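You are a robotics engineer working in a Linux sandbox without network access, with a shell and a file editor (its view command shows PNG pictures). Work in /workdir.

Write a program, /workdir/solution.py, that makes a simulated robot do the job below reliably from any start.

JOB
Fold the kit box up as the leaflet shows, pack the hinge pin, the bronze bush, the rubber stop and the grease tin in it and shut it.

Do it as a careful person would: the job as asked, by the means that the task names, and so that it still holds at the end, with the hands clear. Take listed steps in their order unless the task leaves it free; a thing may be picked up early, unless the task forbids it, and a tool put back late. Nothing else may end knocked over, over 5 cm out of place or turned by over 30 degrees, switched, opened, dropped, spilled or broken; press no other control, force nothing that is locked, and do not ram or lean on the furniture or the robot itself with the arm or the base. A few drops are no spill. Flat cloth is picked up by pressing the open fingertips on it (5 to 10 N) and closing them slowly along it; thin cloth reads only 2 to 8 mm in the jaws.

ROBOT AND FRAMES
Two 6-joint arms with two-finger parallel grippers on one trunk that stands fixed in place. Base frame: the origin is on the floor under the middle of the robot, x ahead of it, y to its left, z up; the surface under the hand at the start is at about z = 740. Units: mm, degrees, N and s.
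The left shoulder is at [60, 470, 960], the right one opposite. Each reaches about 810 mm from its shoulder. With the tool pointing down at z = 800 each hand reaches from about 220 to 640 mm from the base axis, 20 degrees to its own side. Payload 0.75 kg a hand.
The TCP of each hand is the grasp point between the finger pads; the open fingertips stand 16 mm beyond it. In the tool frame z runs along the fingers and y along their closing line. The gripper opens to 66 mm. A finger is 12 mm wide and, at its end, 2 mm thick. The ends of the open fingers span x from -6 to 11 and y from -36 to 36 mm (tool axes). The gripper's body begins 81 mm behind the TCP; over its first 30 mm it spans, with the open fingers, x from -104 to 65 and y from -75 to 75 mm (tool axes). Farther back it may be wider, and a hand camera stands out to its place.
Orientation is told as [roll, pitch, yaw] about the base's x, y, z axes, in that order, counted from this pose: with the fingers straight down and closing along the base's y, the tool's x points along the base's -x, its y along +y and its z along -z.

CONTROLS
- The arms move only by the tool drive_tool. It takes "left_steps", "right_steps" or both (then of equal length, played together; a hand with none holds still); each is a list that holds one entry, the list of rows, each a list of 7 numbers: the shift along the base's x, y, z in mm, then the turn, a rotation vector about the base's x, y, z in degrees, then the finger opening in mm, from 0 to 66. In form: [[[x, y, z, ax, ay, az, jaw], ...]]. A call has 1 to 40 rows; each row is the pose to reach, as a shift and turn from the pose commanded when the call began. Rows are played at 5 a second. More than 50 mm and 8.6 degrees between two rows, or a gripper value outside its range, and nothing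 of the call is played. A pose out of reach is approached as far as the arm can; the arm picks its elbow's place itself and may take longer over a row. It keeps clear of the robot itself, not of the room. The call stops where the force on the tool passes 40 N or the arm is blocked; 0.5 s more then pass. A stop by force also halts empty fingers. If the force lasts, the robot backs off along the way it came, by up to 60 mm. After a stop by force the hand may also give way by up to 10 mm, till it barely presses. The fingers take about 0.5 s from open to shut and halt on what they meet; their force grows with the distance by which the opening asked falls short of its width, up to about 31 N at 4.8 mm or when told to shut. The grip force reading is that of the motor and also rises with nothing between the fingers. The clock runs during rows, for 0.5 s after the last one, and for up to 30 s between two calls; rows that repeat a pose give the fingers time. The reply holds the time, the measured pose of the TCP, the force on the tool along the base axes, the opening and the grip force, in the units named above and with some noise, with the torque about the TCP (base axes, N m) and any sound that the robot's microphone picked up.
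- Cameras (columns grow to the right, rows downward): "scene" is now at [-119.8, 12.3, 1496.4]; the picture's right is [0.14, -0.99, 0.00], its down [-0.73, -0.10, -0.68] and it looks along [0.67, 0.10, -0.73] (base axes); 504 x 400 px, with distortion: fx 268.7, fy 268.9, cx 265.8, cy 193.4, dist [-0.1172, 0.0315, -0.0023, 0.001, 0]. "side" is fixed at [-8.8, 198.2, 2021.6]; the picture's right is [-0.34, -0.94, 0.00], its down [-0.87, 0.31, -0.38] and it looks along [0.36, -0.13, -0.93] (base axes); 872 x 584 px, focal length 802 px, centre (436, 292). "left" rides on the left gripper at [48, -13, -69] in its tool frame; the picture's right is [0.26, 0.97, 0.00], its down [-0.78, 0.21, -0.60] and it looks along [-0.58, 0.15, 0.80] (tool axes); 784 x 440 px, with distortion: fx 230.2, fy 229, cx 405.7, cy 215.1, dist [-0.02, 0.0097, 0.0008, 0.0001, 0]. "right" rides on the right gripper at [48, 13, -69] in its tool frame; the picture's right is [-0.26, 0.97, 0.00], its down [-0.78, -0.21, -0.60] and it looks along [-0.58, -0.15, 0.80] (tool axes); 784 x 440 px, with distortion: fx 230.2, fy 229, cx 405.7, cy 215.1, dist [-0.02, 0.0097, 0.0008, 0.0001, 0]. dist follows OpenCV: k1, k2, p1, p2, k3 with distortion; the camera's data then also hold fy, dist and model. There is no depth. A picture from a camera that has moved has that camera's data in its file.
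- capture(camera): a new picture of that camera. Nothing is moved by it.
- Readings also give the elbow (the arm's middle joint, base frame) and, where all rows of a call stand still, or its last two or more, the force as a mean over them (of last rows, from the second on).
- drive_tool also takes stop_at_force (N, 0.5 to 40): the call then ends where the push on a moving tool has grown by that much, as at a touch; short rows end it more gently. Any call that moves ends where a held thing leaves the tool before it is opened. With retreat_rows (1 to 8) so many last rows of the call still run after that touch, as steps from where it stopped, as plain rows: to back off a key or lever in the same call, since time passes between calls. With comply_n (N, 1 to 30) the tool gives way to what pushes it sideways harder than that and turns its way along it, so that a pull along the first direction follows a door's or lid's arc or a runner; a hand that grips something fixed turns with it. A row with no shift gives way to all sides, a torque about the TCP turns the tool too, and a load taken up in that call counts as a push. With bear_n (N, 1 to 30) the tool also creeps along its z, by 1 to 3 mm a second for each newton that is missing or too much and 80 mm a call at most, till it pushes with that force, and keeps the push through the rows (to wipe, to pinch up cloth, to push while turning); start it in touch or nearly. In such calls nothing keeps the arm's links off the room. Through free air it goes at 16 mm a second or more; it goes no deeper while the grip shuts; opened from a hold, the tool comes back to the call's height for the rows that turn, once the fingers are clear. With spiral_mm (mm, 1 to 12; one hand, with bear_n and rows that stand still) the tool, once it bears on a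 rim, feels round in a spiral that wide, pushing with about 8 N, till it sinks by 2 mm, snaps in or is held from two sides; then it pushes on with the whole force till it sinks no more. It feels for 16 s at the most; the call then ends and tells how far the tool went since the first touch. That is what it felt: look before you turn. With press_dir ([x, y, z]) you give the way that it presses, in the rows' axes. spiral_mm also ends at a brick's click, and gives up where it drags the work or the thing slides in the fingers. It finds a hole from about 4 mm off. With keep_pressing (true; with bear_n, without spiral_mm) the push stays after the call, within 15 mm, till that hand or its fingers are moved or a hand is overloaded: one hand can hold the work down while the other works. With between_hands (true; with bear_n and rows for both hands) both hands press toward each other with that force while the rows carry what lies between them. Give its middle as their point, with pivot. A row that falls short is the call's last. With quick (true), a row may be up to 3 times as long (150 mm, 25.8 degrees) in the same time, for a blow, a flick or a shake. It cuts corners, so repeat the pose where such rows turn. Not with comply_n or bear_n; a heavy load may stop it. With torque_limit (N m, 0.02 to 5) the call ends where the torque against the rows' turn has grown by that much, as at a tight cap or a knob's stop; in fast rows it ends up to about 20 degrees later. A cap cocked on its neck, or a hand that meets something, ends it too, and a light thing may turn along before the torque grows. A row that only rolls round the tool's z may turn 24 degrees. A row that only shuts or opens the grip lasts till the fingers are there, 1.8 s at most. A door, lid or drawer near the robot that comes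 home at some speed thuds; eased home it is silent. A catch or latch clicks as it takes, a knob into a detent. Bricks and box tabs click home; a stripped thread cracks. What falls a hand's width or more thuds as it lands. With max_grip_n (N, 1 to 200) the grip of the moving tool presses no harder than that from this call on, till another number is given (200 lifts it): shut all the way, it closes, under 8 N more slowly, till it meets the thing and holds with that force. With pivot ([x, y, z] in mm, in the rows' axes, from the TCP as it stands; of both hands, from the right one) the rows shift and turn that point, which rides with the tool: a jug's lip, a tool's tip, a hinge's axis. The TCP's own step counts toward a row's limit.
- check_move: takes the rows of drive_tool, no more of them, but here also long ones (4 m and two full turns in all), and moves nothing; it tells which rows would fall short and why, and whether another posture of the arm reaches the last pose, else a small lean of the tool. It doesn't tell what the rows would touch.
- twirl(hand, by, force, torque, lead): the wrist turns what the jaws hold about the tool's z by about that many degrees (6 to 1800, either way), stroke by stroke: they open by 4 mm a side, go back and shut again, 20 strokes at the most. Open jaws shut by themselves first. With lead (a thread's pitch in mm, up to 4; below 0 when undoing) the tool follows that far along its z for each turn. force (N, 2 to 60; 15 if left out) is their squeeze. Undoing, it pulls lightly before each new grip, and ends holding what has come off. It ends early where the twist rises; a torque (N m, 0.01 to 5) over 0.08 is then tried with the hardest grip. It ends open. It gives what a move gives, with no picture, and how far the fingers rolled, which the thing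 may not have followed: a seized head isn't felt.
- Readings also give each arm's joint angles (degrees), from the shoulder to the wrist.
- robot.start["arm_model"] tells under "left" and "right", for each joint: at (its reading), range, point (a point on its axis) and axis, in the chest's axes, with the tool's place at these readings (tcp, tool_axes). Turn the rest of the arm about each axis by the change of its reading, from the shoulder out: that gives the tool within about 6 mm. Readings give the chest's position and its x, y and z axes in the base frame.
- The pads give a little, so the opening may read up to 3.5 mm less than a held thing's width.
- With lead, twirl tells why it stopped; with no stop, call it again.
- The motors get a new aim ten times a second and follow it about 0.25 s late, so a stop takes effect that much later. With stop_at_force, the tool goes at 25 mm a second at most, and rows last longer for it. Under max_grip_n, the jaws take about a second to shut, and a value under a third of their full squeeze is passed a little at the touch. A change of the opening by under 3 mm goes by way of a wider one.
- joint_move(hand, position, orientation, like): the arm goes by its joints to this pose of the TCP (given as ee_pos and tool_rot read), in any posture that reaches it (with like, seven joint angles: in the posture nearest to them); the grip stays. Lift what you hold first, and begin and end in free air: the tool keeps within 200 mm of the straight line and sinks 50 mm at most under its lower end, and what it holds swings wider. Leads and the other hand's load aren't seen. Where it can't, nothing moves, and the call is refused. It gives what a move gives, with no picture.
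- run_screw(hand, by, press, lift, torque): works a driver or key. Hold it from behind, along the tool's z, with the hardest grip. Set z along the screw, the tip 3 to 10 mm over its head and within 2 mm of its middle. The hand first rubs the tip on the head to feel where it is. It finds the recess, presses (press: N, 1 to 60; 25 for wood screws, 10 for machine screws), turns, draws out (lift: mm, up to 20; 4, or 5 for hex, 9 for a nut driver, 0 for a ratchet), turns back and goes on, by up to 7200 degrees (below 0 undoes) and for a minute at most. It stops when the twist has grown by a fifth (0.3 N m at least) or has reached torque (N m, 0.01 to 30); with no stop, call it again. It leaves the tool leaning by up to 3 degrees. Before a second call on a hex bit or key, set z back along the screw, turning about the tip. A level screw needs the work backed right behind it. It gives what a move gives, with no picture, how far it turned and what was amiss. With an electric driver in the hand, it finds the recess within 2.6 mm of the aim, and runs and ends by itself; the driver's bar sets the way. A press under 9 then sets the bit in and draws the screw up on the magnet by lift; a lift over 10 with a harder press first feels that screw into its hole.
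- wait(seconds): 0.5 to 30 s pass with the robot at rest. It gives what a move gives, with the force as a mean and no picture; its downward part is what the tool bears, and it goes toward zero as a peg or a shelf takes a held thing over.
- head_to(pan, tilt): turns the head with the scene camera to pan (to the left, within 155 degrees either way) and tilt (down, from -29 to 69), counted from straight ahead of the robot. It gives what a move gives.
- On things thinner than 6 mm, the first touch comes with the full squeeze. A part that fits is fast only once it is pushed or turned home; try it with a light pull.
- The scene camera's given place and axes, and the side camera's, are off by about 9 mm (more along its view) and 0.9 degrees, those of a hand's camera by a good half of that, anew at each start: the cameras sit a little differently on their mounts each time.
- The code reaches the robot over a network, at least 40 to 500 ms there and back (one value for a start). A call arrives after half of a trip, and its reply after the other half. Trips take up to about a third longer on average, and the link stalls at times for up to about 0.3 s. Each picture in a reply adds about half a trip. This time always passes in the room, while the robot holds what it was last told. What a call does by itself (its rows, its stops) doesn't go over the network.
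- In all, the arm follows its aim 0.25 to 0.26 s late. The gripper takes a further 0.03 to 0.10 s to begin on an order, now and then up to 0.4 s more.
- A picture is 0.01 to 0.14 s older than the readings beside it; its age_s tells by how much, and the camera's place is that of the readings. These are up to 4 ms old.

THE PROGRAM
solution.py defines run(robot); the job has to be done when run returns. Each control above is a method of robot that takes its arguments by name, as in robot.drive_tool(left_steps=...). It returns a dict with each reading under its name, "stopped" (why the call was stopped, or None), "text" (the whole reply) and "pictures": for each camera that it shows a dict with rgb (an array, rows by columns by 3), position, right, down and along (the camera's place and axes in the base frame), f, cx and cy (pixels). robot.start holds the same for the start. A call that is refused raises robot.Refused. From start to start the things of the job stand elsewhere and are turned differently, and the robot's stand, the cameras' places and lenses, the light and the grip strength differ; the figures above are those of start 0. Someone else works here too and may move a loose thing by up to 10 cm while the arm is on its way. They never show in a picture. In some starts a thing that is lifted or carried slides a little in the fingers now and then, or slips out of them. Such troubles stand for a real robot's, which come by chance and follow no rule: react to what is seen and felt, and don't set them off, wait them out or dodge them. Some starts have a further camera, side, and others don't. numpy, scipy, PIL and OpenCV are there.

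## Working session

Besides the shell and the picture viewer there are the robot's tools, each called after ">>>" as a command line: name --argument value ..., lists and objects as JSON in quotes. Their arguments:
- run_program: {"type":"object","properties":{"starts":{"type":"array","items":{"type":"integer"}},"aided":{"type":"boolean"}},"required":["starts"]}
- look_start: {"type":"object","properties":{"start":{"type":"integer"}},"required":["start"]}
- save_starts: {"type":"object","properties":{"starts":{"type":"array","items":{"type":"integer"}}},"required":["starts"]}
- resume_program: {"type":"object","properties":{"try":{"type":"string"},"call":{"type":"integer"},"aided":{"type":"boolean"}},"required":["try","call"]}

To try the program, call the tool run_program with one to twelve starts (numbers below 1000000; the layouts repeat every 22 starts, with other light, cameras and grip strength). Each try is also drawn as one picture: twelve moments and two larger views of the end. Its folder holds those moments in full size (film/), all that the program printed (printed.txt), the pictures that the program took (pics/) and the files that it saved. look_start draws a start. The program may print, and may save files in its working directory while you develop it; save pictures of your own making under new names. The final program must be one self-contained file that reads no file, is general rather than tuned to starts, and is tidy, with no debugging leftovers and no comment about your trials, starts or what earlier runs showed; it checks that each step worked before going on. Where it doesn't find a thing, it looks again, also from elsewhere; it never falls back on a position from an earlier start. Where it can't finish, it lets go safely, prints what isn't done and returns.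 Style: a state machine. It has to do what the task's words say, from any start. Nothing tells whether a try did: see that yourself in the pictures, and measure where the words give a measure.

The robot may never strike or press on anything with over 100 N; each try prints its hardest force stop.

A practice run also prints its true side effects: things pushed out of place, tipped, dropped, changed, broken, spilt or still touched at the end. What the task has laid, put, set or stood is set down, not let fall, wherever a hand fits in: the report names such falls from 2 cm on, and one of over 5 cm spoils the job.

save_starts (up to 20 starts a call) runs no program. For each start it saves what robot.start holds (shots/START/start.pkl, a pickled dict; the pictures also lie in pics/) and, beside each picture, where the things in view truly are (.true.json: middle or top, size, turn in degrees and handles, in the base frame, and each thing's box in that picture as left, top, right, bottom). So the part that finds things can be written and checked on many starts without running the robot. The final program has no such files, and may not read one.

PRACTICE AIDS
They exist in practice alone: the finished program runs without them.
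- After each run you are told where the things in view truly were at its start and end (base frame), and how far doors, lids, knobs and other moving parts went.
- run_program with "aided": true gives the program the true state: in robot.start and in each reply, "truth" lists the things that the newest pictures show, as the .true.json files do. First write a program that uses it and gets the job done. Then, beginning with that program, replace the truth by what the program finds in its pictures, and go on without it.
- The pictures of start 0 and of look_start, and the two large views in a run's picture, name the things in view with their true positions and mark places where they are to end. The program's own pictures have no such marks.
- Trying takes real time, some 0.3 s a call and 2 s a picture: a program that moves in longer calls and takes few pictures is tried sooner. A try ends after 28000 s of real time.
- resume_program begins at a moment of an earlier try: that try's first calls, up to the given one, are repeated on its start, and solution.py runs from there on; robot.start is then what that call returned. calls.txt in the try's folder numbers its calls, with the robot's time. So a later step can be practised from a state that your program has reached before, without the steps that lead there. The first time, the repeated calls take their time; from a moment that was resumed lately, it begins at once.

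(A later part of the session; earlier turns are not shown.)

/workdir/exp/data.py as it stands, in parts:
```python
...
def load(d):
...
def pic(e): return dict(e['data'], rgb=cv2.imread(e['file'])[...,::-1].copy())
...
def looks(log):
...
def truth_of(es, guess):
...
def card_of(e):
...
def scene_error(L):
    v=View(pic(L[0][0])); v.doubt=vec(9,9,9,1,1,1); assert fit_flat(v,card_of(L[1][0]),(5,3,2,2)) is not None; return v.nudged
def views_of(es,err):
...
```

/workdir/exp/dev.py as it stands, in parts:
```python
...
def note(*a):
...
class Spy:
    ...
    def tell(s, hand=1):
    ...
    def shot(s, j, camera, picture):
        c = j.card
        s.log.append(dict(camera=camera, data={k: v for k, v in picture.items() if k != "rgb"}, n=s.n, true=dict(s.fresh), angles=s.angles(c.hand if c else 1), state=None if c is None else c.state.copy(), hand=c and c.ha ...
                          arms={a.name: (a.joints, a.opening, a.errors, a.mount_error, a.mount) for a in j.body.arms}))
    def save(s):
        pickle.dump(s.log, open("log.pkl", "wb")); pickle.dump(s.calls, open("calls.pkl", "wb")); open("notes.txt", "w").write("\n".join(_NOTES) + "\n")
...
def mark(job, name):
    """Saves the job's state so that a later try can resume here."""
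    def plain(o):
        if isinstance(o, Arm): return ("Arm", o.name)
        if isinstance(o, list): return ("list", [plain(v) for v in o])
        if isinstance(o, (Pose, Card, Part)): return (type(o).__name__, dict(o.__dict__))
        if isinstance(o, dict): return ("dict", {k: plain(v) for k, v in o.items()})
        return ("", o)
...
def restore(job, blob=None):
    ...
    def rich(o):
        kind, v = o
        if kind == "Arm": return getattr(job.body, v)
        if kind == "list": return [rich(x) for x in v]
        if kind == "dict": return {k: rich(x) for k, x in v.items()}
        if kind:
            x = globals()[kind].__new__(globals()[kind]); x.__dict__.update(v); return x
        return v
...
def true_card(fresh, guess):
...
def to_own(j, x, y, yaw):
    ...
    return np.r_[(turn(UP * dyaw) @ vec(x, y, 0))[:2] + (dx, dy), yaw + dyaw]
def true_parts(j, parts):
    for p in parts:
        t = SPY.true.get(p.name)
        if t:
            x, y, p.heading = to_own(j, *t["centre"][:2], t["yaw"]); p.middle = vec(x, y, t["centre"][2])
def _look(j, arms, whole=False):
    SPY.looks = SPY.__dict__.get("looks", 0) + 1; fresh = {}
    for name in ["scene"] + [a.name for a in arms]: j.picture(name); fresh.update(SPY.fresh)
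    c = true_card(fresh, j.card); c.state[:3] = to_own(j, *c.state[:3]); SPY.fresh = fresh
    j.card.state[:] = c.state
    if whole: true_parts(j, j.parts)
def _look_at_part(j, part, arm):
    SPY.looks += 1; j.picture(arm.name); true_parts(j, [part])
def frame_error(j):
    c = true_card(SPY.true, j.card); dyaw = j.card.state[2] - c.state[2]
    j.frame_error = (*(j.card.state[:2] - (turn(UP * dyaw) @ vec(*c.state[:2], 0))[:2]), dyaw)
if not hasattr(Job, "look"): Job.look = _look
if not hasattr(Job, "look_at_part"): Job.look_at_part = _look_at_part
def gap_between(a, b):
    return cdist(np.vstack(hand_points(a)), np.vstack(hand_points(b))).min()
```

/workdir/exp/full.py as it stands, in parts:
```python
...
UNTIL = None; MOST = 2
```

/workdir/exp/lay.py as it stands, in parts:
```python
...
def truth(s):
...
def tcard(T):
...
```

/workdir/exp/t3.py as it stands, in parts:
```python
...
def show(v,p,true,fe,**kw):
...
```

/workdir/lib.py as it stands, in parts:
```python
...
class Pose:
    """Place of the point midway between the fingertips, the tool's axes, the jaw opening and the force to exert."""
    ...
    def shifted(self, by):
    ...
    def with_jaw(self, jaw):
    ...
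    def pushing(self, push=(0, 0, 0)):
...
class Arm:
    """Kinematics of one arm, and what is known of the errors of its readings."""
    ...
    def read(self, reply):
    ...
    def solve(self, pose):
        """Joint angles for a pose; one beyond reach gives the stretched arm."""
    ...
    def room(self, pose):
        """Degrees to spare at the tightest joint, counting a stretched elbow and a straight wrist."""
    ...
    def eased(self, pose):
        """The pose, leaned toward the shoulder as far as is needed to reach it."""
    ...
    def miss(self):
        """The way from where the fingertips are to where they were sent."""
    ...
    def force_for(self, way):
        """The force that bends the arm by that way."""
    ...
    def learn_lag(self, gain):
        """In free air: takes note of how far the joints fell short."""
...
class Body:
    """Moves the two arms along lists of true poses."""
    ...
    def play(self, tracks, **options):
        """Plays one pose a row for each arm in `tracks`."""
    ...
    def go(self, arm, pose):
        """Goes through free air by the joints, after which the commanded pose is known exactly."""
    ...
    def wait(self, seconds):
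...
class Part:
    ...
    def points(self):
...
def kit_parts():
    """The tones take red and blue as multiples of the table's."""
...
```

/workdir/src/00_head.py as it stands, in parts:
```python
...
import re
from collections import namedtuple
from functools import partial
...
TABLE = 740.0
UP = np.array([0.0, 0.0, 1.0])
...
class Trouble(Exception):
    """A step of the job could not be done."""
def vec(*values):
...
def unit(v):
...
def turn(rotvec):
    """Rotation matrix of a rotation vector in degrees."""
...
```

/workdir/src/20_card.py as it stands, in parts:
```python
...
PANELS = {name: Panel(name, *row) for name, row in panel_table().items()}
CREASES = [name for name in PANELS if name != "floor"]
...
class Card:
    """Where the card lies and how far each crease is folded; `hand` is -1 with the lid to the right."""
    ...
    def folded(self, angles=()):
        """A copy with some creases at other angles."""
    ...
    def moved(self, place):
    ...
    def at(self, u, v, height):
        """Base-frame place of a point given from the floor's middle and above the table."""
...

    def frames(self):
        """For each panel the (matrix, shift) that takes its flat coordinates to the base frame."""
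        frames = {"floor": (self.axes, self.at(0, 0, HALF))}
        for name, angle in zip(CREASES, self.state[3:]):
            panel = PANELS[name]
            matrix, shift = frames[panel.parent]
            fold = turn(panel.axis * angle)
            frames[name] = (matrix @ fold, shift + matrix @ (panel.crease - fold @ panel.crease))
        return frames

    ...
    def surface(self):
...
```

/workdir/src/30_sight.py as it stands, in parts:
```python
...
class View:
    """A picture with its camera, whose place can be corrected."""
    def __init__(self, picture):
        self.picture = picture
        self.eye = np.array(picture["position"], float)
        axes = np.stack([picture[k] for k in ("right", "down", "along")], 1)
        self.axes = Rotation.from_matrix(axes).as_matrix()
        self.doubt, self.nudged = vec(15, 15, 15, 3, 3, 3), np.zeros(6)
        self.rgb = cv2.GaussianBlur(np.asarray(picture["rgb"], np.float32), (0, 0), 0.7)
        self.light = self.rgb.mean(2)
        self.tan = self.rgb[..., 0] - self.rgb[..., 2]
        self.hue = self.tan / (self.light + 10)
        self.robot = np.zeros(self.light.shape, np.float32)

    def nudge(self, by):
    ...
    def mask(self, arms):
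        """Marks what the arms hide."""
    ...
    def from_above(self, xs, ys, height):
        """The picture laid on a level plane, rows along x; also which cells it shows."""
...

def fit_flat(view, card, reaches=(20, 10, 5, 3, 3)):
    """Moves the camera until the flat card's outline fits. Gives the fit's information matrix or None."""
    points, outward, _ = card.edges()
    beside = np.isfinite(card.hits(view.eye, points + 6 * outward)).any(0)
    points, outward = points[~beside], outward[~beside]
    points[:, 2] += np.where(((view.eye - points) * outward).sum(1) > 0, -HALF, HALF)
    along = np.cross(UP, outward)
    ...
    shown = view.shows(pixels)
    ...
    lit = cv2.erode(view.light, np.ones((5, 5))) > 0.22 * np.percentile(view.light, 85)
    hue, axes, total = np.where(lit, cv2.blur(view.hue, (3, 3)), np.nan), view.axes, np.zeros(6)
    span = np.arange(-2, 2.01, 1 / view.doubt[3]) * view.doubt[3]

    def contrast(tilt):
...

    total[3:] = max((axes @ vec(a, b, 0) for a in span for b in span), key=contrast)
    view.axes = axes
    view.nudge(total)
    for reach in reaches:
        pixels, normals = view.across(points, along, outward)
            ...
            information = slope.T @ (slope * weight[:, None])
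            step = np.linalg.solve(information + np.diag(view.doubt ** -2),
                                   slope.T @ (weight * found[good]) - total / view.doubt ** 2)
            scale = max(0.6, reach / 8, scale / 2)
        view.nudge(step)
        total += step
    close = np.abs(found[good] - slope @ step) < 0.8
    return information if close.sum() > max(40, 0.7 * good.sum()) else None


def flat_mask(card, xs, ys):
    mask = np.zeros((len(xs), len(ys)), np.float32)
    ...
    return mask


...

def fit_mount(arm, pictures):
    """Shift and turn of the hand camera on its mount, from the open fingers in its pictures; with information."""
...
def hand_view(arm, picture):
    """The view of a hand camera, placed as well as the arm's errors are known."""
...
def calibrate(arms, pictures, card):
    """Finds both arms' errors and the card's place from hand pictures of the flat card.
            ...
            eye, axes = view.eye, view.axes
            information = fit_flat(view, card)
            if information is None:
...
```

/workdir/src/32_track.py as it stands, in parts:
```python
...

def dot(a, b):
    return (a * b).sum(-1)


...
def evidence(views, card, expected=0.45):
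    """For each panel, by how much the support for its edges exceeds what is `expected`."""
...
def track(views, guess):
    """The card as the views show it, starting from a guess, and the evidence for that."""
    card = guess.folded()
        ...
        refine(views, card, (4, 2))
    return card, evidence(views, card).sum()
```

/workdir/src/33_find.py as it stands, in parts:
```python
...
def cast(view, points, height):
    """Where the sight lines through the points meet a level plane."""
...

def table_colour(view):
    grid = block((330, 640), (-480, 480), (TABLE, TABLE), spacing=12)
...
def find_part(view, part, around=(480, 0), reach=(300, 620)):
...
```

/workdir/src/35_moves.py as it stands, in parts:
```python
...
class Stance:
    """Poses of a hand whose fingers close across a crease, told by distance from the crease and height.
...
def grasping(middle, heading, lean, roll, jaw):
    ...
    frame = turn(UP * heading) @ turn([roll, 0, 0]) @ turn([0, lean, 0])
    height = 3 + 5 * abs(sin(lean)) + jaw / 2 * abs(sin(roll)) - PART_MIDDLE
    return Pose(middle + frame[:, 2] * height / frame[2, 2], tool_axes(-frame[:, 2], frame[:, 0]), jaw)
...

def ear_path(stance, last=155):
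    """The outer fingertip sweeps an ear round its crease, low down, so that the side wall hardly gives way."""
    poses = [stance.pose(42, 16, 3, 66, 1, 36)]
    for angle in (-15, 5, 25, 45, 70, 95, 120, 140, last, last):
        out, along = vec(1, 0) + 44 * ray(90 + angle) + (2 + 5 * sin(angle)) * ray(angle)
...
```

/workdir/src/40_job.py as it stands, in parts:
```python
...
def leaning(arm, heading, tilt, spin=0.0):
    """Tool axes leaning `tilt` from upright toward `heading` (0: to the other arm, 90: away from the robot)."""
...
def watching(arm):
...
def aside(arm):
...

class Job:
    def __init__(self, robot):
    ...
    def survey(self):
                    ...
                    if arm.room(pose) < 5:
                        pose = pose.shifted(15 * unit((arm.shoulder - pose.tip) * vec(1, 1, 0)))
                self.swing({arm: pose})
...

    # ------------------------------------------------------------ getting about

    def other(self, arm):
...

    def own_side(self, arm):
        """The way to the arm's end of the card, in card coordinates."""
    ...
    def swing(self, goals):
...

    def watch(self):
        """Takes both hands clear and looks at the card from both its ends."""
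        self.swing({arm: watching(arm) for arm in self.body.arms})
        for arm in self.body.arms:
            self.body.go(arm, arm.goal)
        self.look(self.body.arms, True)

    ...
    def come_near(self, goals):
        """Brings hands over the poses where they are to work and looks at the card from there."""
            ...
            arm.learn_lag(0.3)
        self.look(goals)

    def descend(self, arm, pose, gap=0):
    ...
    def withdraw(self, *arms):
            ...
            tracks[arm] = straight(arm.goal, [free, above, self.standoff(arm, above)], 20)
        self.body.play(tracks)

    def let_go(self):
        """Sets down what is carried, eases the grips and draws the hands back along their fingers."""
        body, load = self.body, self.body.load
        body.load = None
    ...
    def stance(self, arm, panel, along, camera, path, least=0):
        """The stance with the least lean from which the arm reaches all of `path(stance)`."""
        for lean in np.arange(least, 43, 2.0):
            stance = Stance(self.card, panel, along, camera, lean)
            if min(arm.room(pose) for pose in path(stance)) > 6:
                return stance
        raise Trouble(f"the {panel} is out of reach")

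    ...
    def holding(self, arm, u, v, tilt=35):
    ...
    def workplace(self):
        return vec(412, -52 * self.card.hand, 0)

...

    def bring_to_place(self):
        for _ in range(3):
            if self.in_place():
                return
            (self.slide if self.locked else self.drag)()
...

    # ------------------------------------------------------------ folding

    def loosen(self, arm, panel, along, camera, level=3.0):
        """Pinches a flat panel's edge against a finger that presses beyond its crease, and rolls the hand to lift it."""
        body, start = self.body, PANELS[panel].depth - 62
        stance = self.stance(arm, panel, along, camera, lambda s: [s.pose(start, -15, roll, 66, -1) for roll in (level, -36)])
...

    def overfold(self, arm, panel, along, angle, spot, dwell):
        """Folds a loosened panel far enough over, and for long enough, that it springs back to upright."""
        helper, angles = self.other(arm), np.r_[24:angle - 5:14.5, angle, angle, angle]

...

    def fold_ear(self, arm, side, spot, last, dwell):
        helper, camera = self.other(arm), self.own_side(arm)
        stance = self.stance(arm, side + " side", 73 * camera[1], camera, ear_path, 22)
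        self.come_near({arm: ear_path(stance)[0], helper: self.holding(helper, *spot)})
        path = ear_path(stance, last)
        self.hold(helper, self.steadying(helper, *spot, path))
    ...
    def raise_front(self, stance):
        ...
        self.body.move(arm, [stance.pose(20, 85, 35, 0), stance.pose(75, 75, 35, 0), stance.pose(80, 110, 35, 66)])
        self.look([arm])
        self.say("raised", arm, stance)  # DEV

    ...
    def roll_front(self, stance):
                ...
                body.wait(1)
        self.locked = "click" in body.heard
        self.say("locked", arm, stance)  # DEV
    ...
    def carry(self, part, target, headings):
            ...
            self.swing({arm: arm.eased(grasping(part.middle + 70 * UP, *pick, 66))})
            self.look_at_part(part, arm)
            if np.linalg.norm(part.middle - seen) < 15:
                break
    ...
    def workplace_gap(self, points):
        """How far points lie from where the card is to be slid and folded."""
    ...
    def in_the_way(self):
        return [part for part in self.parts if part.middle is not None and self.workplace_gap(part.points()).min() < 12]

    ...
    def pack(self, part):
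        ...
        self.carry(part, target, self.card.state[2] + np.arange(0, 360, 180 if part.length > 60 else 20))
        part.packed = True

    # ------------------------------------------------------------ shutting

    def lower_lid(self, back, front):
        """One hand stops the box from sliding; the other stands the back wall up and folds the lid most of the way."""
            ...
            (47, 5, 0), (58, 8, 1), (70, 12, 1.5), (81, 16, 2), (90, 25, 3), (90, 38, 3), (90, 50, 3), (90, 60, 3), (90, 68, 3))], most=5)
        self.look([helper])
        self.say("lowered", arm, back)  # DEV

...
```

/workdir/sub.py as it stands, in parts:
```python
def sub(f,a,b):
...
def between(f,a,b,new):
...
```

```bash
cd /workdir && cat sub.py && python3 - <<'E'
from sub import *
f='/workdir/src/30_sight.py'
s=open(f).read(); a=s.index('def flat_mask'); b=s.index('def fit_mount'); open(f,'w').write(s[:a]+s[b:])
sub(f,'''        self.doubt, self.nudged = vec(15, 15, 15, 3, 3, 3), np.zeros(6)''','''        self.doubt, self.nudged = vec(1, 1, 1, 0.2, 0.2, 0.2), np.zeros(6)''')
sub(f,'''    hue, axes, total = np.where(lit, cv2.blur(view.hue, (3, 3)), np.nan), view.axes, np.zeros(6)
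    span = np.arange(-2, 2.01, 1 / view.doubt[3]) * view.doubt[3]
''','''    hue, axes = np.where(lit, cv2.blur(view.hue, (3, 3)), np.nan), view.axes
''')
sub(f,'''    total[3:] = max((axes @ vec(a, b, 0) for a in span for b in span), key=contrast)
    view.axes = axes
    view.nudge(total)
''','''    tilt = max((axes @ vec(a, b, 0) for a, b in product(range(-6, 7), repeat=2)), key=contrast)
    view.axes = axes
    view.nudge(np.r_[0, 0, 0, tilt])
''')
sub(f,'''            step = np.linalg.solve(information + np.diag(view.doubt ** -2),
                                   slope.T @ (weight * found[good]) - total / view.doubt ** 2)
''','''            step = np.linalg.solve(information + np.diag(doubt ** -2), slope.T @ (weight * found[good]) - view.nudged / doubt ** 2)
''')
sub(f,'''        view.nudge(step)
        total += step
    close''','''        view.nudge(step)
    close''')
sub(f,'def fit_flat(view, card, reaches=(20, 10, 5, 3, 3)):','def fit_flat(view, card, doubt, reaches):')
sub(f,'information = fit_flat(view, card)','information = fit_flat(view, card, vec(15, 15, 15, 3, 3, 3), (20, 10, 5, 3, 3))')
f='/workdir/src/33_find.py'
sub(f,'''def table_colour''','''def find_card(view, shapes):
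    """Moves each of the cards to where it best explains the tan patch on the table, and gives the best."""
    xs, ys = np.arange(-150, 1000, 5.0), np.arange(-750, 750, 5.0)
    rgb, shown = view.from_above(xs, ys, TABLE + 3)
    tan = rgb[..., 0] - rgb[..., 2]
    low, high = np.percentile(tan[(xs > 250) & (xs < 650)][:, np.abs(ys) < 450], (30, 96))
    tan = np.where(shown, np.clip((tan - low) / (high - low + 1e-6), 0, 1), 0.4).astype(np.float32)
    best = (-np.inf, None)
    for card in shapes:
        inside = np.zeros((137, 137), np.float32)
        for name, (matrix, shift) in card.frames().items():
            corners = cast(view, PANELS[name].corners @ matrix.T + shift, TABLE + 3) - card.state[:2]
            cv2.fillConvexPoly(inside, np.round((corners[:, ::-1] + 340) / 5 * 16).astype(np.int32), 1, shift=4)
        rim = cv2.dilate(inside, np.ones((9, 9))) - inside
        score = cv2.matchTemplate(tan, inside / inside.sum() - rim / rim.sum(), cv2.TM_CCORR)
        row, column = np.unravel_index(score.argmax(), score.shape)
        if score.max() > best[0]:
            best = (score.max(), card.moved((xs[row] + 340, ys[column] + 340, card.state[2])))
    return best[1]


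def table_colour''')
f='/workdir/src/32_track.py'
sub(f,'''    """The card as the views show it, starting from a guess, and the evidence for that."""''','''    """The card as the views show it, starting from a guess."""''')
sub(f,'''    return card, evidence(views, card).sum()
''','''    return Sighting(card, evidence(views, card).sum(), evidence(views, card, 0.75).sum() > 0)
''')
sub(f,'''

def dot(''','''Sighting = namedtuple("Sighting", "card evidence sure")


def dot(''')

f='/workdir/src/35_moves.py'
sub(f,'''def ear_path(stance, last=155):
    """The outer fingertip sweeps an ear round its crease, low down, so that the side wall hardly gives way."""
    poses = [stance.pose(42, 16, 3, 66, 1, 36)]
    for angle in (-15, 5, 25, 45, 70, 95, 120, 140, last, last):''','''def ear_path(stance, first, last):
    """The outer fingertip sweeps an ear round its crease, low down, so that the side wall hardly gives way."""
    poses = [stance.pose(np.interp(first, (-45, -15), (58, 44)), 16, 3, 66, 1, np.interp(first, (-45, -15), (29, 36)))]
    for angle in (min(first, -15), -15, 5, 25, 45, 70, 95, 120, 140, last, last):''')

f='/workdir/src/40_job.py'
s=open(f).read(); a=s.index('class Job:'); b=s.index('    # ------------------------------------------------------------ getting about')
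s=s[:a]+'''FRONT_RAISED = {"front": 42, "rim": 4, "inner": 29}
RIM_CREASED = {"front": 22, "rim": 52, "inner": 20}
FRONT_LOCKED = {"front": 89.5, "rim": 81, "inner": 98, "near front ear": 90, "far front ear": 90}
BACK_RAISED = {"back": 44, "flap": 52}
LID_SHUT = {"back": 89, "lid": 91, "flap": 88}


class Job:
    def __init__(self, robot):
        self.robot, self.body, self.parts = robot, Body(robot), kit_parts()
        self.card = self.scene_error = self.lid_arm = self.front_arm = None
        self.clicked = self.card_seen = False

    @property
    def locked(self):
        return self.clicked and self.card["front"] > 80 and self.card["rim"] + self.card["inner"] > 150

    def packed(self, part):
        return part.middle is not None and (np.abs(self.card.local(part.middle)[:2]) < (85, 68)).all() and self.card["back"] > 20

    # ------------------------------------------------------------ looking

    def picture(self, camera):
        picture = self.robot.capture(camera=camera)["pictures"][camera]
        SPY.shot(self, camera, picture)  # DEV
        return picture

    def view(self, arm=None):
        """A new view of that arm's camera, or else of the scene camera."""
        view = hand_view(arm, self.picture(arm.name)) if arm else View(self.picture("scene"))
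        if not arm:
            view.nudge(self.scene_error)
            view.doubt, view.nudged = vec(0.7, 0.7, 0.7, 0.01, 0.01, 0.01), np.zeros(6)
        view.mask(self.body.arms)
        return view

    def tour(self, arm):
        """Pictures of the flat card from widely different postures of an arm."""
        pictures = []
        for ahead, across, height, *lean in ((-60, 170, 150, 35, 0, 0), (50, 170, 120, -10, 20, 0), (0, 200, 80, 0, 30, 0),
                                             (-30, 60, 110, 10, 30, -80), (-120, 100, 110, 60, 15, 0), (10, 90, 130, 40, 20, 70)):
            pose = Pose(self.card.at(0, 64, 0) + vec(ahead, across * arm.side, height), leaning(arm, *lean), 66)
            for _ in range(15):
                if arm.room(pose) < 5:
                    pose = pose.shifted(15 * unit((arm.shoulder - pose.tip) * vec(1, 1, 0)))
            self.swing({arm: pose})
            arm.learn_lag(0.25)
            pictures.append(self.picture(arm.name))
        self.swing({arm: watching(arm)})
        pictures.append(self.picture(arm.name))
        self.swing({arm: aside(arm)})
        return pictures

    def survey(self):
        """Finds the flat card and uses it to measure the errors of the arms and cameras."""
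        arms = self.body.arms
        for arm in arms:
            self.body.go(arm, aside(arm))
        self.robot.head_to(pan=0, tilt=52 if self.card is None else 58)
        shapes = [Card(420, 0, yaw, hand) for hand in (1, -1) for yaw in range(-88, 90, 4)]
        self.card = find_card(View(self.picture("scene")), shapes)
        pictures = {arm: self.tour(arm) for arm in arms}
        scene = View(self.picture("scene"))
        if np.abs(find_card(scene, shapes).surface() - self.card.surface()).mean() > 6:
            raise Trouble("the card has moved")
        counts = [calibrate(arms, pictures, self.card) for _ in range(2)][-1]
        note(counts, self.card.state[:3], [(a.errors, a.mount_error, a.lag) for a in arms], SPY.tell())  # DEV
        for arm in arms:
            arm.goal = arm.pose.with_jaw(66)
        if min(counts) < 4 or fit_flat(scene, self.card, vec(14, 9, 14, 1, 1, 1), (5, 3, 2, 2)) is None:
            raise Trouble("the card was not seen well enough")
        self.scene_error = scene.nudged
        self.lid_arm, self.front_arm = arms[::self.card.hand]
        frame_error(self)  # DEV
        self.spot_parts([self.view()], 0.6)

    def look(self, arms, expected=()):
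        """Finds the card's place and folds from the scene camera and these arms' cameras; gives the views."""
        views, card = [self.view()] + [self.view(arm) for arm in arms], self.card
        guesses = [card.folded(expected), card] if expected else [card]
        sightings = [track(views, guess) for guess in guesses]
        if not any(sighting.sure for sighting in sightings):
            for guess in guesses:
                shapes = [guess.moved(guess.state[:3] + UP * by) for by in range(-44, 45, 4)]
                sightings.append(track(views, find_card(views[0], shapes)))
        best = max(sightings, key=lambda sighting: sighting.evidence)
        for part in filter(self.packed, self.parts):
            part.middle = best.card.at(*card.local(part.middle))
        card.state, self.card_seen = best.card.state, best.evidence > 0
        if self.locked:
            card.state = card.folded(FRONT_LOCKED).state
        SPY.compare(self, sightings)  # DEV
        return views

    def spot_parts(self, views, least):
        """Notes where the views show the parts that are not packed yet."""
        for part in self.parts:
            if not self.packed(part):
                region = () if part.middle is None else (part.middle, (130, 130))
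                score, middle, heading = max((find_part(view, part, *region) for view in views), key=lambda find: find[0])
                if score > least:
                    part.middle, part.heading = middle, heading
                SPY.compare_part(self, part, score)  # DEV

    def search(self):
        """Looks for missing parts with the arms out of the way, then from over the table and the box."""
        self.swing({arm: aside(arm) for arm in self.body.arms})
        self.spot_parts([self.view()], 0.6)
        for (ahead, across), arm in product(((400, 90), (320, 330), (520, 330)), self.body.arms):
            if any(part.middle is None for part in self.parts):
                self.swing({arm: arm.eased(Pose(vec(ahead, across * arm.side, 960), leaning(arm, 20, 15), 66))})
                self.spot_parts([self.view(arm)], 0.65)
                self.swing({arm: aside(arm)})

'''+s[b:]
open(f,'w').write(s)
sub(f,'''    def own_side(self''','''    def arm_for(self, panel):
        return self.lid_arm if PANELS[panel].crease[1] > 0 else self.front_arm

    def own_side(self''')
sub(f,'''    def watch(self):
        """Takes both hands clear and looks at the card from both its ends."""
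''','''    def watch(self, expected):
        """Takes both hands clear and looks at the card from both its ends."""
        if self.scene_error is None:
            return
''')
sub(f,'''        self.look(self.body.arms, True)''','''        self.spot_parts(self.look(self.body.arms, expected), 0.7)''')
sub(f,'''        self.look(goals)
''','''        place = self.card.state[:3]
        self.look(goals)
        if np.abs((self.card.state[:3] - place) * vec(1, 1, 3)).max() > 15:
            raise Trouble("the box has moved")
''')
sub(f,'''        for lean in np.arange(least, 43, 2.0):
            stance = Stance(self.card, panel, along, camera, lean)
            if min(arm.room(pose) for pose in path(stance)) > 6:
                return stance
        raise Trouble(f"the {panel} is out of reach")''','''        for room, lean in product((6, 0), range(least, 43, 2)):
            stance = Stance(self.card, panel, along, camera, lean)
            if min(arm.room(pose) for pose in path(stance)) > room:
                return stance
        raise Trouble(f"the {panel} is out of reach")''')
sub(f,'''        return vec(412, -52 * self.card.hand, 0)''','''        return vec(412, -54 * self.card.hand, -1.5 * self.card.hand)''')
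sub(f,'''        self.body.play(tracks)
        self.withdraw(*arms)
''','''        self.body.play(tracks)
        for _ in range(3):
            self.body.play({arm: [arm.goal.pushing(arm.goal.push + 0.7 * arm.force_for(arm.miss() * LEVEL) * LEVEL)] for arm in arms})
        self.withdraw(*arms)
''')
between(f,'    def bring_to_place(self):','    # ------------------------------------------------------------ folding','''    def bring_to_place(self):
        (self.slide if self.locked else self.drag)()

''')
sub(f,'''    def loosen(self, arm, panel, along, camera, level=3.0):''','''    def loosen(self, panel, along, camera):''')
sub(f,'''        body, start = self.body, PANELS[panel].depth - 62''','''        arm, body, start, level = self.arm_for(panel), self.body, PANELS[panel].depth - 62, 3.0''')
sub(f,'''    def overfold(self, arm, panel, along, angle, spot, dwell):''','''    def overfold(self, panel, along, angle, spot, dwell):''')
sub(f,'''        helper, angles = self.other(arm), np''','''        arm = self.arm_for(panel)
        helper, angles = self.other(arm), np''')
sub(f,'''    def fold_ear(self, arm, side, spot, last, dwell):
        helper, camera = self.other(arm), self.own_side(arm)
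        stance = self.stance(arm, side + " side", 73 * camera[1], camera, ear_path, 22)
        self.come_near({arm: ear_path(stance)[0], helper: self.holding(helper, *spot)})
        path = ear_path(stance, last)''','''    def fold_ear(self, ear, spot, last, dwell):
        arm, poses = self.arm_for(ear), partial(ear_path, first=self.card[ear], last=last)
        helper, camera = self.other(arm), self.own_side(arm)
        stance = self.stance(arm, PANELS[ear].parent, 73 * camera[1], camera, poses, 22)
        self.come_near({arm: poses(stance)[0], helper: self.holding(helper, *spot)})
        path = poses(stance)''')
sub(f,'''        self.look([arm])
        self.say("raised"''','''        self.look([arm], FRONT_RAISED)
        self.say("raised"''')
sub(f,'''        self.look([arm])
        self.say("free"''','''        self.look([arm], RIM_CREASED)
        self.say("free"''')
sub(f,'self.locked = "click" in body.heard','self.clicked = "click" in body.heard')
sub(f,'''            self.look_at_part(part, arm)
''','''            score, part.middle, part.heading = find_part(self.view(arm), part, seen, (130, 130))
            SPY.compare_part(self, part, score)  # DEV
            if score < 0.6:
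                part.middle = None
                raise Trouble(f"the {part.name} is not where it was")
''')
sub(f,'''        part.packed = True
''','')
sub(f,'''        return [part for part in self.parts if part.middle is not None and self.workplace_gap(part.points()).min() < 12]''','''        return [part for part in self.parts if not self.packed(part) and self.workplace_gap(part.points()).min() < 12]''')
sub(f,'''        self.look([helper])
''','''        self.look([helper], {"back": 90, "lid": 65})
''')
s=open(f).read().replace('* vec(1, 1, 0)','* LEVEL'); open(f,'w').write(s)
sub('/workdir/src/00_head.py','RAD = ','LEVEL = np.array([1.0, 1.0, 0.0])\nRAD = ')
sub('/workdir/src/00_head.py','import namedtuple','import Counter, namedtuple')
sub('/workdir/src/20_card.py','''    def frames(self):''','''    def local(self, point):
        return (point - self.at(0, 0, 0)) @ self.axes

    def frames(self):''')
sub('/workdir/src/35_moves.py','height = 3 + 5 * abs','height = 4 + 5 * abs')
E
cat > src/50_states.py <<'E'


# ---------------------------------------------------------------- the state machine

State = namedtuple("State", "goal reached act tries needs expected", defaults=((), ()))


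def work_states(job):
    """The states in their order. `needs` are states that must still hold, `expected` the folds that acting should leave."""
    surveyed = State("card found", lambda: job.card_seen, job.survey, 3)
    found = State("parts found", lambda: all(part.middle is not None for part in job.parts), job.search, 3)
    cleared = State("room made for folding", lambda: not job.in_the_way(), job.make_room, 10)
    placed = State("box within reach", job.in_place, job.bring_to_place, 4)

    def fold(goal, panel, least, expected, act, *arguments, tries=3):
        return State(goal, lambda: job.card[panel] > least, partial(act, panel, *arguments), tries, (found, cleared, placed), expected)

    states = [surveyed]
    for panel, along, camera, least in (("far side", -60, -V, 15), ("near side", -15, -V, 15), ("inner", 0, -U, 8),
                                        ("far wing", 30, V, 17), ("near wing", 15, V, 17), ("flap", 0, -U, 17)):
        states.append(fold(f"{panel} loosened", panel, least, {panel: least + 4}, job.loosen, along, camera, tries=7))
    for end, spot in (("near", (45, 35)), ("far", (-40, 35))):
        expected = {f"{end} side": 82, f"{end} front ear": -30, f"{end} back ear": -30}
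        states.append(fold(f"{end} side up", f"{end} side", 70, expected, job.overfold, -15, 154, spot, 12))
    for ear, spot, least, angle, dwell in (("near back ear", (10, 10), 88, 163, 4), ("far back ear", (-10, 10), 88, 163, 4),
                                           ("near front ear", (0, 10), 78, 155, 0.5), ("far front ear", (0, 10), 78, 155, 0.5)):
        states.append(fold(f"{ear} in", ear, least, {ear: least + 9}, job.fold_ear, spot, angle, dwell))
    states.append(State("front wall locked", lambda: job.locked, job.lock_front, 4, (found, cleared, placed), FRONT_LOCKED))
    for wing, spot in (("near wing", (40, 150)), ("far wing", (-30, 150))):
        states.append(fold(f"{wing} in", wing, 89, {wing: 97}, job.overfold, 20, 160, spot, 10))
    states.append(State("back wall up and flap in", lambda: job.card["back"] > 30 and job.card["flap"] > 38,
                        job.raise_back, 3, (found, cleared, placed), BACK_RAISED))
    for part in job.parts:
        states.append(State(f"{part.name} packed", partial(job.packed, part), partial(job.pack, part), 7, (found, placed)))
    return states + [State("lid shut", job.is_shut, job.shut, 4, (placed,), LID_SHUT)]


class Machine:
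    """Goes round check, act and look until the last state's goal is seen; trouble leads by way of letting go."""

    def __init__(self, robot):
        self.job, self.refused = Job(robot), robot.Refused
        self.states, self.tries, self.mishaps = work_states(self.job), Counter(), 0
        self.state = self.states[0]

    def check(self):
        while self.states and self.states[0].reached():
            self.states.pop(0)
        if not self.states:
            return None
        for self.state in (*self.states[0].needs, self.states[0]):
            if not self.state.reached():
                break
            del self.tries[self.state.goal]
        self.tries[self.state.goal] += 1
        return self.act if self.tries[self.state.goal] <= self.state.tries else self.give_up

    def act(self):
        self.state.act()
        return self.look

    def look(self):
        self.job.watch(self.state.expected)
        self.mishaps = 0
        return self.check

    def let_go(self):
        self.job.let_go()
        return self.look

    def give_up(self):
        print("Not done:", ", ".join(state.goal for state in self.states))

    def run(self):
        phase = self.check
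        while phase:
            try:
                phase = phase()
            except (Trouble, self.refused) as trouble:
                print(f"{self.state.goal}: {trouble}")
                note("TROUBLE", str(trouble)[:90])  # DEV
                self.mishaps += 1
                phase = self.let_go if self.mishaps < 5 else self.give_up


def run(robot):
    Machine(robot).run()
E
python3 - <<'E'
from sub import *
f='/workdir/src/40_job.py'
sub(f,'''    def lower_lid(self''','''    def is_shut(self):
        card = self.card
        return card["back"] > 82 and card["back"] + card["lid"] > 177 and min(card["flap"], card["near wing"], card["far wing"]) > 50

    def lower_lid(self''')
sub(f,'''        self.spot_parts(self.look(self.body.arms, expected), 0.7)''','''        self.spot_parts(self.look(self.body.arms, expected), 0.7)
        if not self.card_seen:
            raise Trouble("the box was not recognised")''')
f='/workdir/exp/dev.py'
s=open(f).read(); a=s.index('def true_parts'); 
s=s[:a]+'''def true_parts(j, parts):
    for p in parts:
        t = SPY.true.get(p.name)
        if t:
            x, y, p.heading = to_own(j, *t["centre"][:2], t["yaw"]); p.middle = vec(x, y, t["centre"][2])
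def frame_error(j):
    c = true_card(SPY.true, j.card); dyaw = j.card.state[2] - c.state[2]
    j.frame_error = (*(j.card.state[:2] - (turn(UP * dyaw) @ vec(*c.state[:2], 0))[:2]), dyaw)
def _compare(s, j, sightings):
    s.fresh = s.batch; c = true_card(s.batch, j.card); d = j.card.state[:3] - to_own(j, *c.state[:3])
    bad = " ".join(f"{n}:{j.card[n]:.0f}/{c[n]:.0f}" for n in CREASES if abs(j.card[n] - c[n]) > 6)
    if bad or np.abs(d).max() > 2.5 or not any(x.sure for x in sightings): note("SEE", s.looks, d, [(round(x.evidence), int(x.sure)) for x in sightings], bad)
def _compare_part(s, j, p, score):
    t = s.true.get(p.name)
    if t and (p.middle is None or np.linalg.norm(p.middle[:2] - to_own(j, *t["centre"][:2], 0)[:2]) > 13): note("PART", s.looks, p.name, f"{score:.2f}", p.middle, t["centre"])
Spy.compare = _compare; Spy.compare_part = _compare_part
def short(goal): return "".join(w[:2] for w in goal.split()[:3])
def own(j):
    old = SPY.__dict__.setdefault("owned", {}); show = {k: j.card[k] for k in CREASES if abs(j.card[k] - old.get(k, 0)) > 2.5}; old.update(show)
    return ",".join(f"{x:.0f}" for x in j.card.state[:3]) + " " + " ".join(f"{''.join(w[0] for w in k.split()) if ' ' in k else k}={v:.0f}" for k, v in show.items())
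class Practice(Machine):
    def act(m):
        k = short(m.state.goal); i = sum(x[:-1] == k for x in SPY.marks)
        m.job.left_states = len(m.states); mark(m.job, k + str(min(i, 9))); m.at = SPY.n
        if k == UNTIL or (m.state.tries in (3, 4) and m.state.needs and m.tries[m.state.goal] > MOST): note("STOP at", SPY.tag); return None
        return super().act()
    def look(m):
        r = super().look(); note(f"== {SPY.tag}@{m.at}", own(m.job)); SPY.save(); return r
    def give_up(m): note("GAVE UP", m.state.goal)
def run(robot):
    m = Practice(Spy(robot)); j = m.job; t0 = time.time()
    try:
        if restore(j): m.states = m.states[-j.left_states:]; j.body.wait(0.5)
        m.run(); j.left_states = 1; mark(j, "end0"); j.body.wait(10); j.picture("scene")
        note("END", "DONE" * (not m.states), f"t={SPY.t:.0f} real={time.time() - t0:.0f}", SPY.tell(j.card.hand))
    except Exception: note(traceback.format_exc(limit=-3)[-400:])
    finally: SPY.save()
'''
s=s.replace('''        c = j.card
        s.log''','''        c = j.card
        if not s.log or s.log[-1]["n"] != s.n - 1: s.looks = s.__dict__.get("looks", -1) + 1; s.batch = {}
        s.batch.update(s.fresh)
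        s.log''').replace('frame_error=j.__dict__.get("frame_error"),','frame_error=j.__dict__.get("frame_error"), scene_error=j.scene_error,')
s=s.replace('''        if isinstance(o, (Pose, Card, Part))''','''        if isinstance(o, Part): return ("Part", (o.name, o.middle, o.heading))
        if isinstance(o, (Pose, Card))''').replace('''        if kind == "list"''','''        if kind == "Part":
            p = next(p for p in job.parts if p.name == v[0]); p.middle, p.heading = v[1:]; return p
        if kind == "list"''')
open(f,'w').write(s)
f='/workdir/exp/data.py'
sub(f,'''    v=View(pic(L[0][0])); v.doubt=vec(9,9,9,1,1,1); assert fit_flat(v,card_of(L[1][0]),(5,3,2,2))''','''    if 'scene_error' in L[max(L)][0]: return L[max(L)][0]['scene_error']
    v=View(pic(L[0][0])); assert fit_flat(v,card_of(L[1][0]),vec(14,9,14,1,1,1),(5,3,2,2))''')
E
./build.sh exp/full.py; cd exp; python3 - <<'E'
from data import *
from lay import truth,tcard
shapes = [Card(420, 0, yaw, hand) for hand in (1, -1) for yaw in range(-88, 90, 4)]
for s in range(22):
    st=pickle.load(open(f'/workdir/shots/{s}/start.pkl','rb')); v=View(st['pictures']['scene']); v.mask([Arm(n,st) for n in('left','right')]); c=find_card(v,shapes); t=tcard(truth(s)); print(s,(c.state[:3]-t.state[:3]).round(),c.hand*t.hand,end='; ')
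L=looks(load("050_start32")); err=scene_error(L); print()
for k in (1,21,22,29,41,42,45,51,61,62,64):
    tr,_=truth_of(L[k],card_of(L[k][0])); vs=views_of(L[k],err); g=tr.moved(tr.state[:3]+(60,-70,13)); t=time.time()
    a=track(vs,g); f=find_card(vs[0],[g.moved(g.state[:3]+UP*by) for by in range(-44,45,4)]); b=track(vs,f)
    print(k,round(a.evidence),a.sure,(f.state-tr.state)[:3],round(b.evidence),b.sure,(b.card.state-tr.state)[:3],round(time.time()-t,1))
E
```

```text
def sub(f,a,b):
    s=open(f).read(); assert a in s,a; open(f,'w').write(s.replace(a,b))
def between(f,a,b,new):
    s=open(f).read(); i=s.index(a); k=s.index(b,i+1) if b else len(s); open(f,'w').write(s[:i]+new+s[k:])
0 [-15.   4.   0.] 1; 1 [ 11. -10.  -1.] 1; 2 [27. 11.  0.] 1; 3 [ 8. -5.  0.] 1; 4 [ 12. -12.   1.] 1; 5 [9. 5. 1.] 1; 6 [-11.  -2.   0.] 1; 7 [-7.  9.  1.] 1; 8 [-2.  5.  3.] 1; 9 [8. 7. 1.] 1; 10 [ 7. 18.  2.] 1; 11 [29. 11.  1.] 1; 12 [19.  9. -1.] 1; 13 [-10.   9.  -1.] 1; 14 [-17.  -9.  -2.] 1; 15 [ 6. -8.  1.] 1; 16 [17. 10. -1.] 1; 17 [ 8. -4. -1.] 1; 18 [-31.  -4.  -1.] 1; 19 [-1.  8.  1.] 1; 20 [ 7. 17.  0.] 1; 21 [-3. -9.  2.] 1; 
1 -103 False [ 2.9 -0.1  1. ] 300 True [-0.  -0.2 -0. ] 10.2
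21 -75 False [-2.4 -2.1  1. ] 313 True [-0.4 -0.8  0.1] 9.0
22 -7 False [-2.4  3.   1. ] 160 True [-0.8 -0.2  0.1] 5.9
29 -104 False [-1.2 -3.1  1. ] 379 True [-0.1 -0.1  0.1] 9.7
41 -95 False [3.4 0.1 1. ] 371 True [ 0.  -0.6  0.1] 10.1
42 -42 False [-1.6 -0.   1. ] 215 True [-1.1 -1.1  0.2] 8.9
45 -101 False [3.5 1.1 1. ] 314 True [-0.   1.1  0.1] 13.1
51 -109 False [-4.   8.9  1. ] 276 True [-0.8  0.3  0.1] 9.0
61 -67 False [-4.   8.9  1. ] 267 True [-0.7  0.4  0.1] 10.6
62 -50 False [-3.9  9.   1. ] 140 True [-0.6  1.5  0.3] 7.0
64 -86 False [3.4 2.2 1. ] 258 True [-0.   1.6 -0.2] 7.3
```

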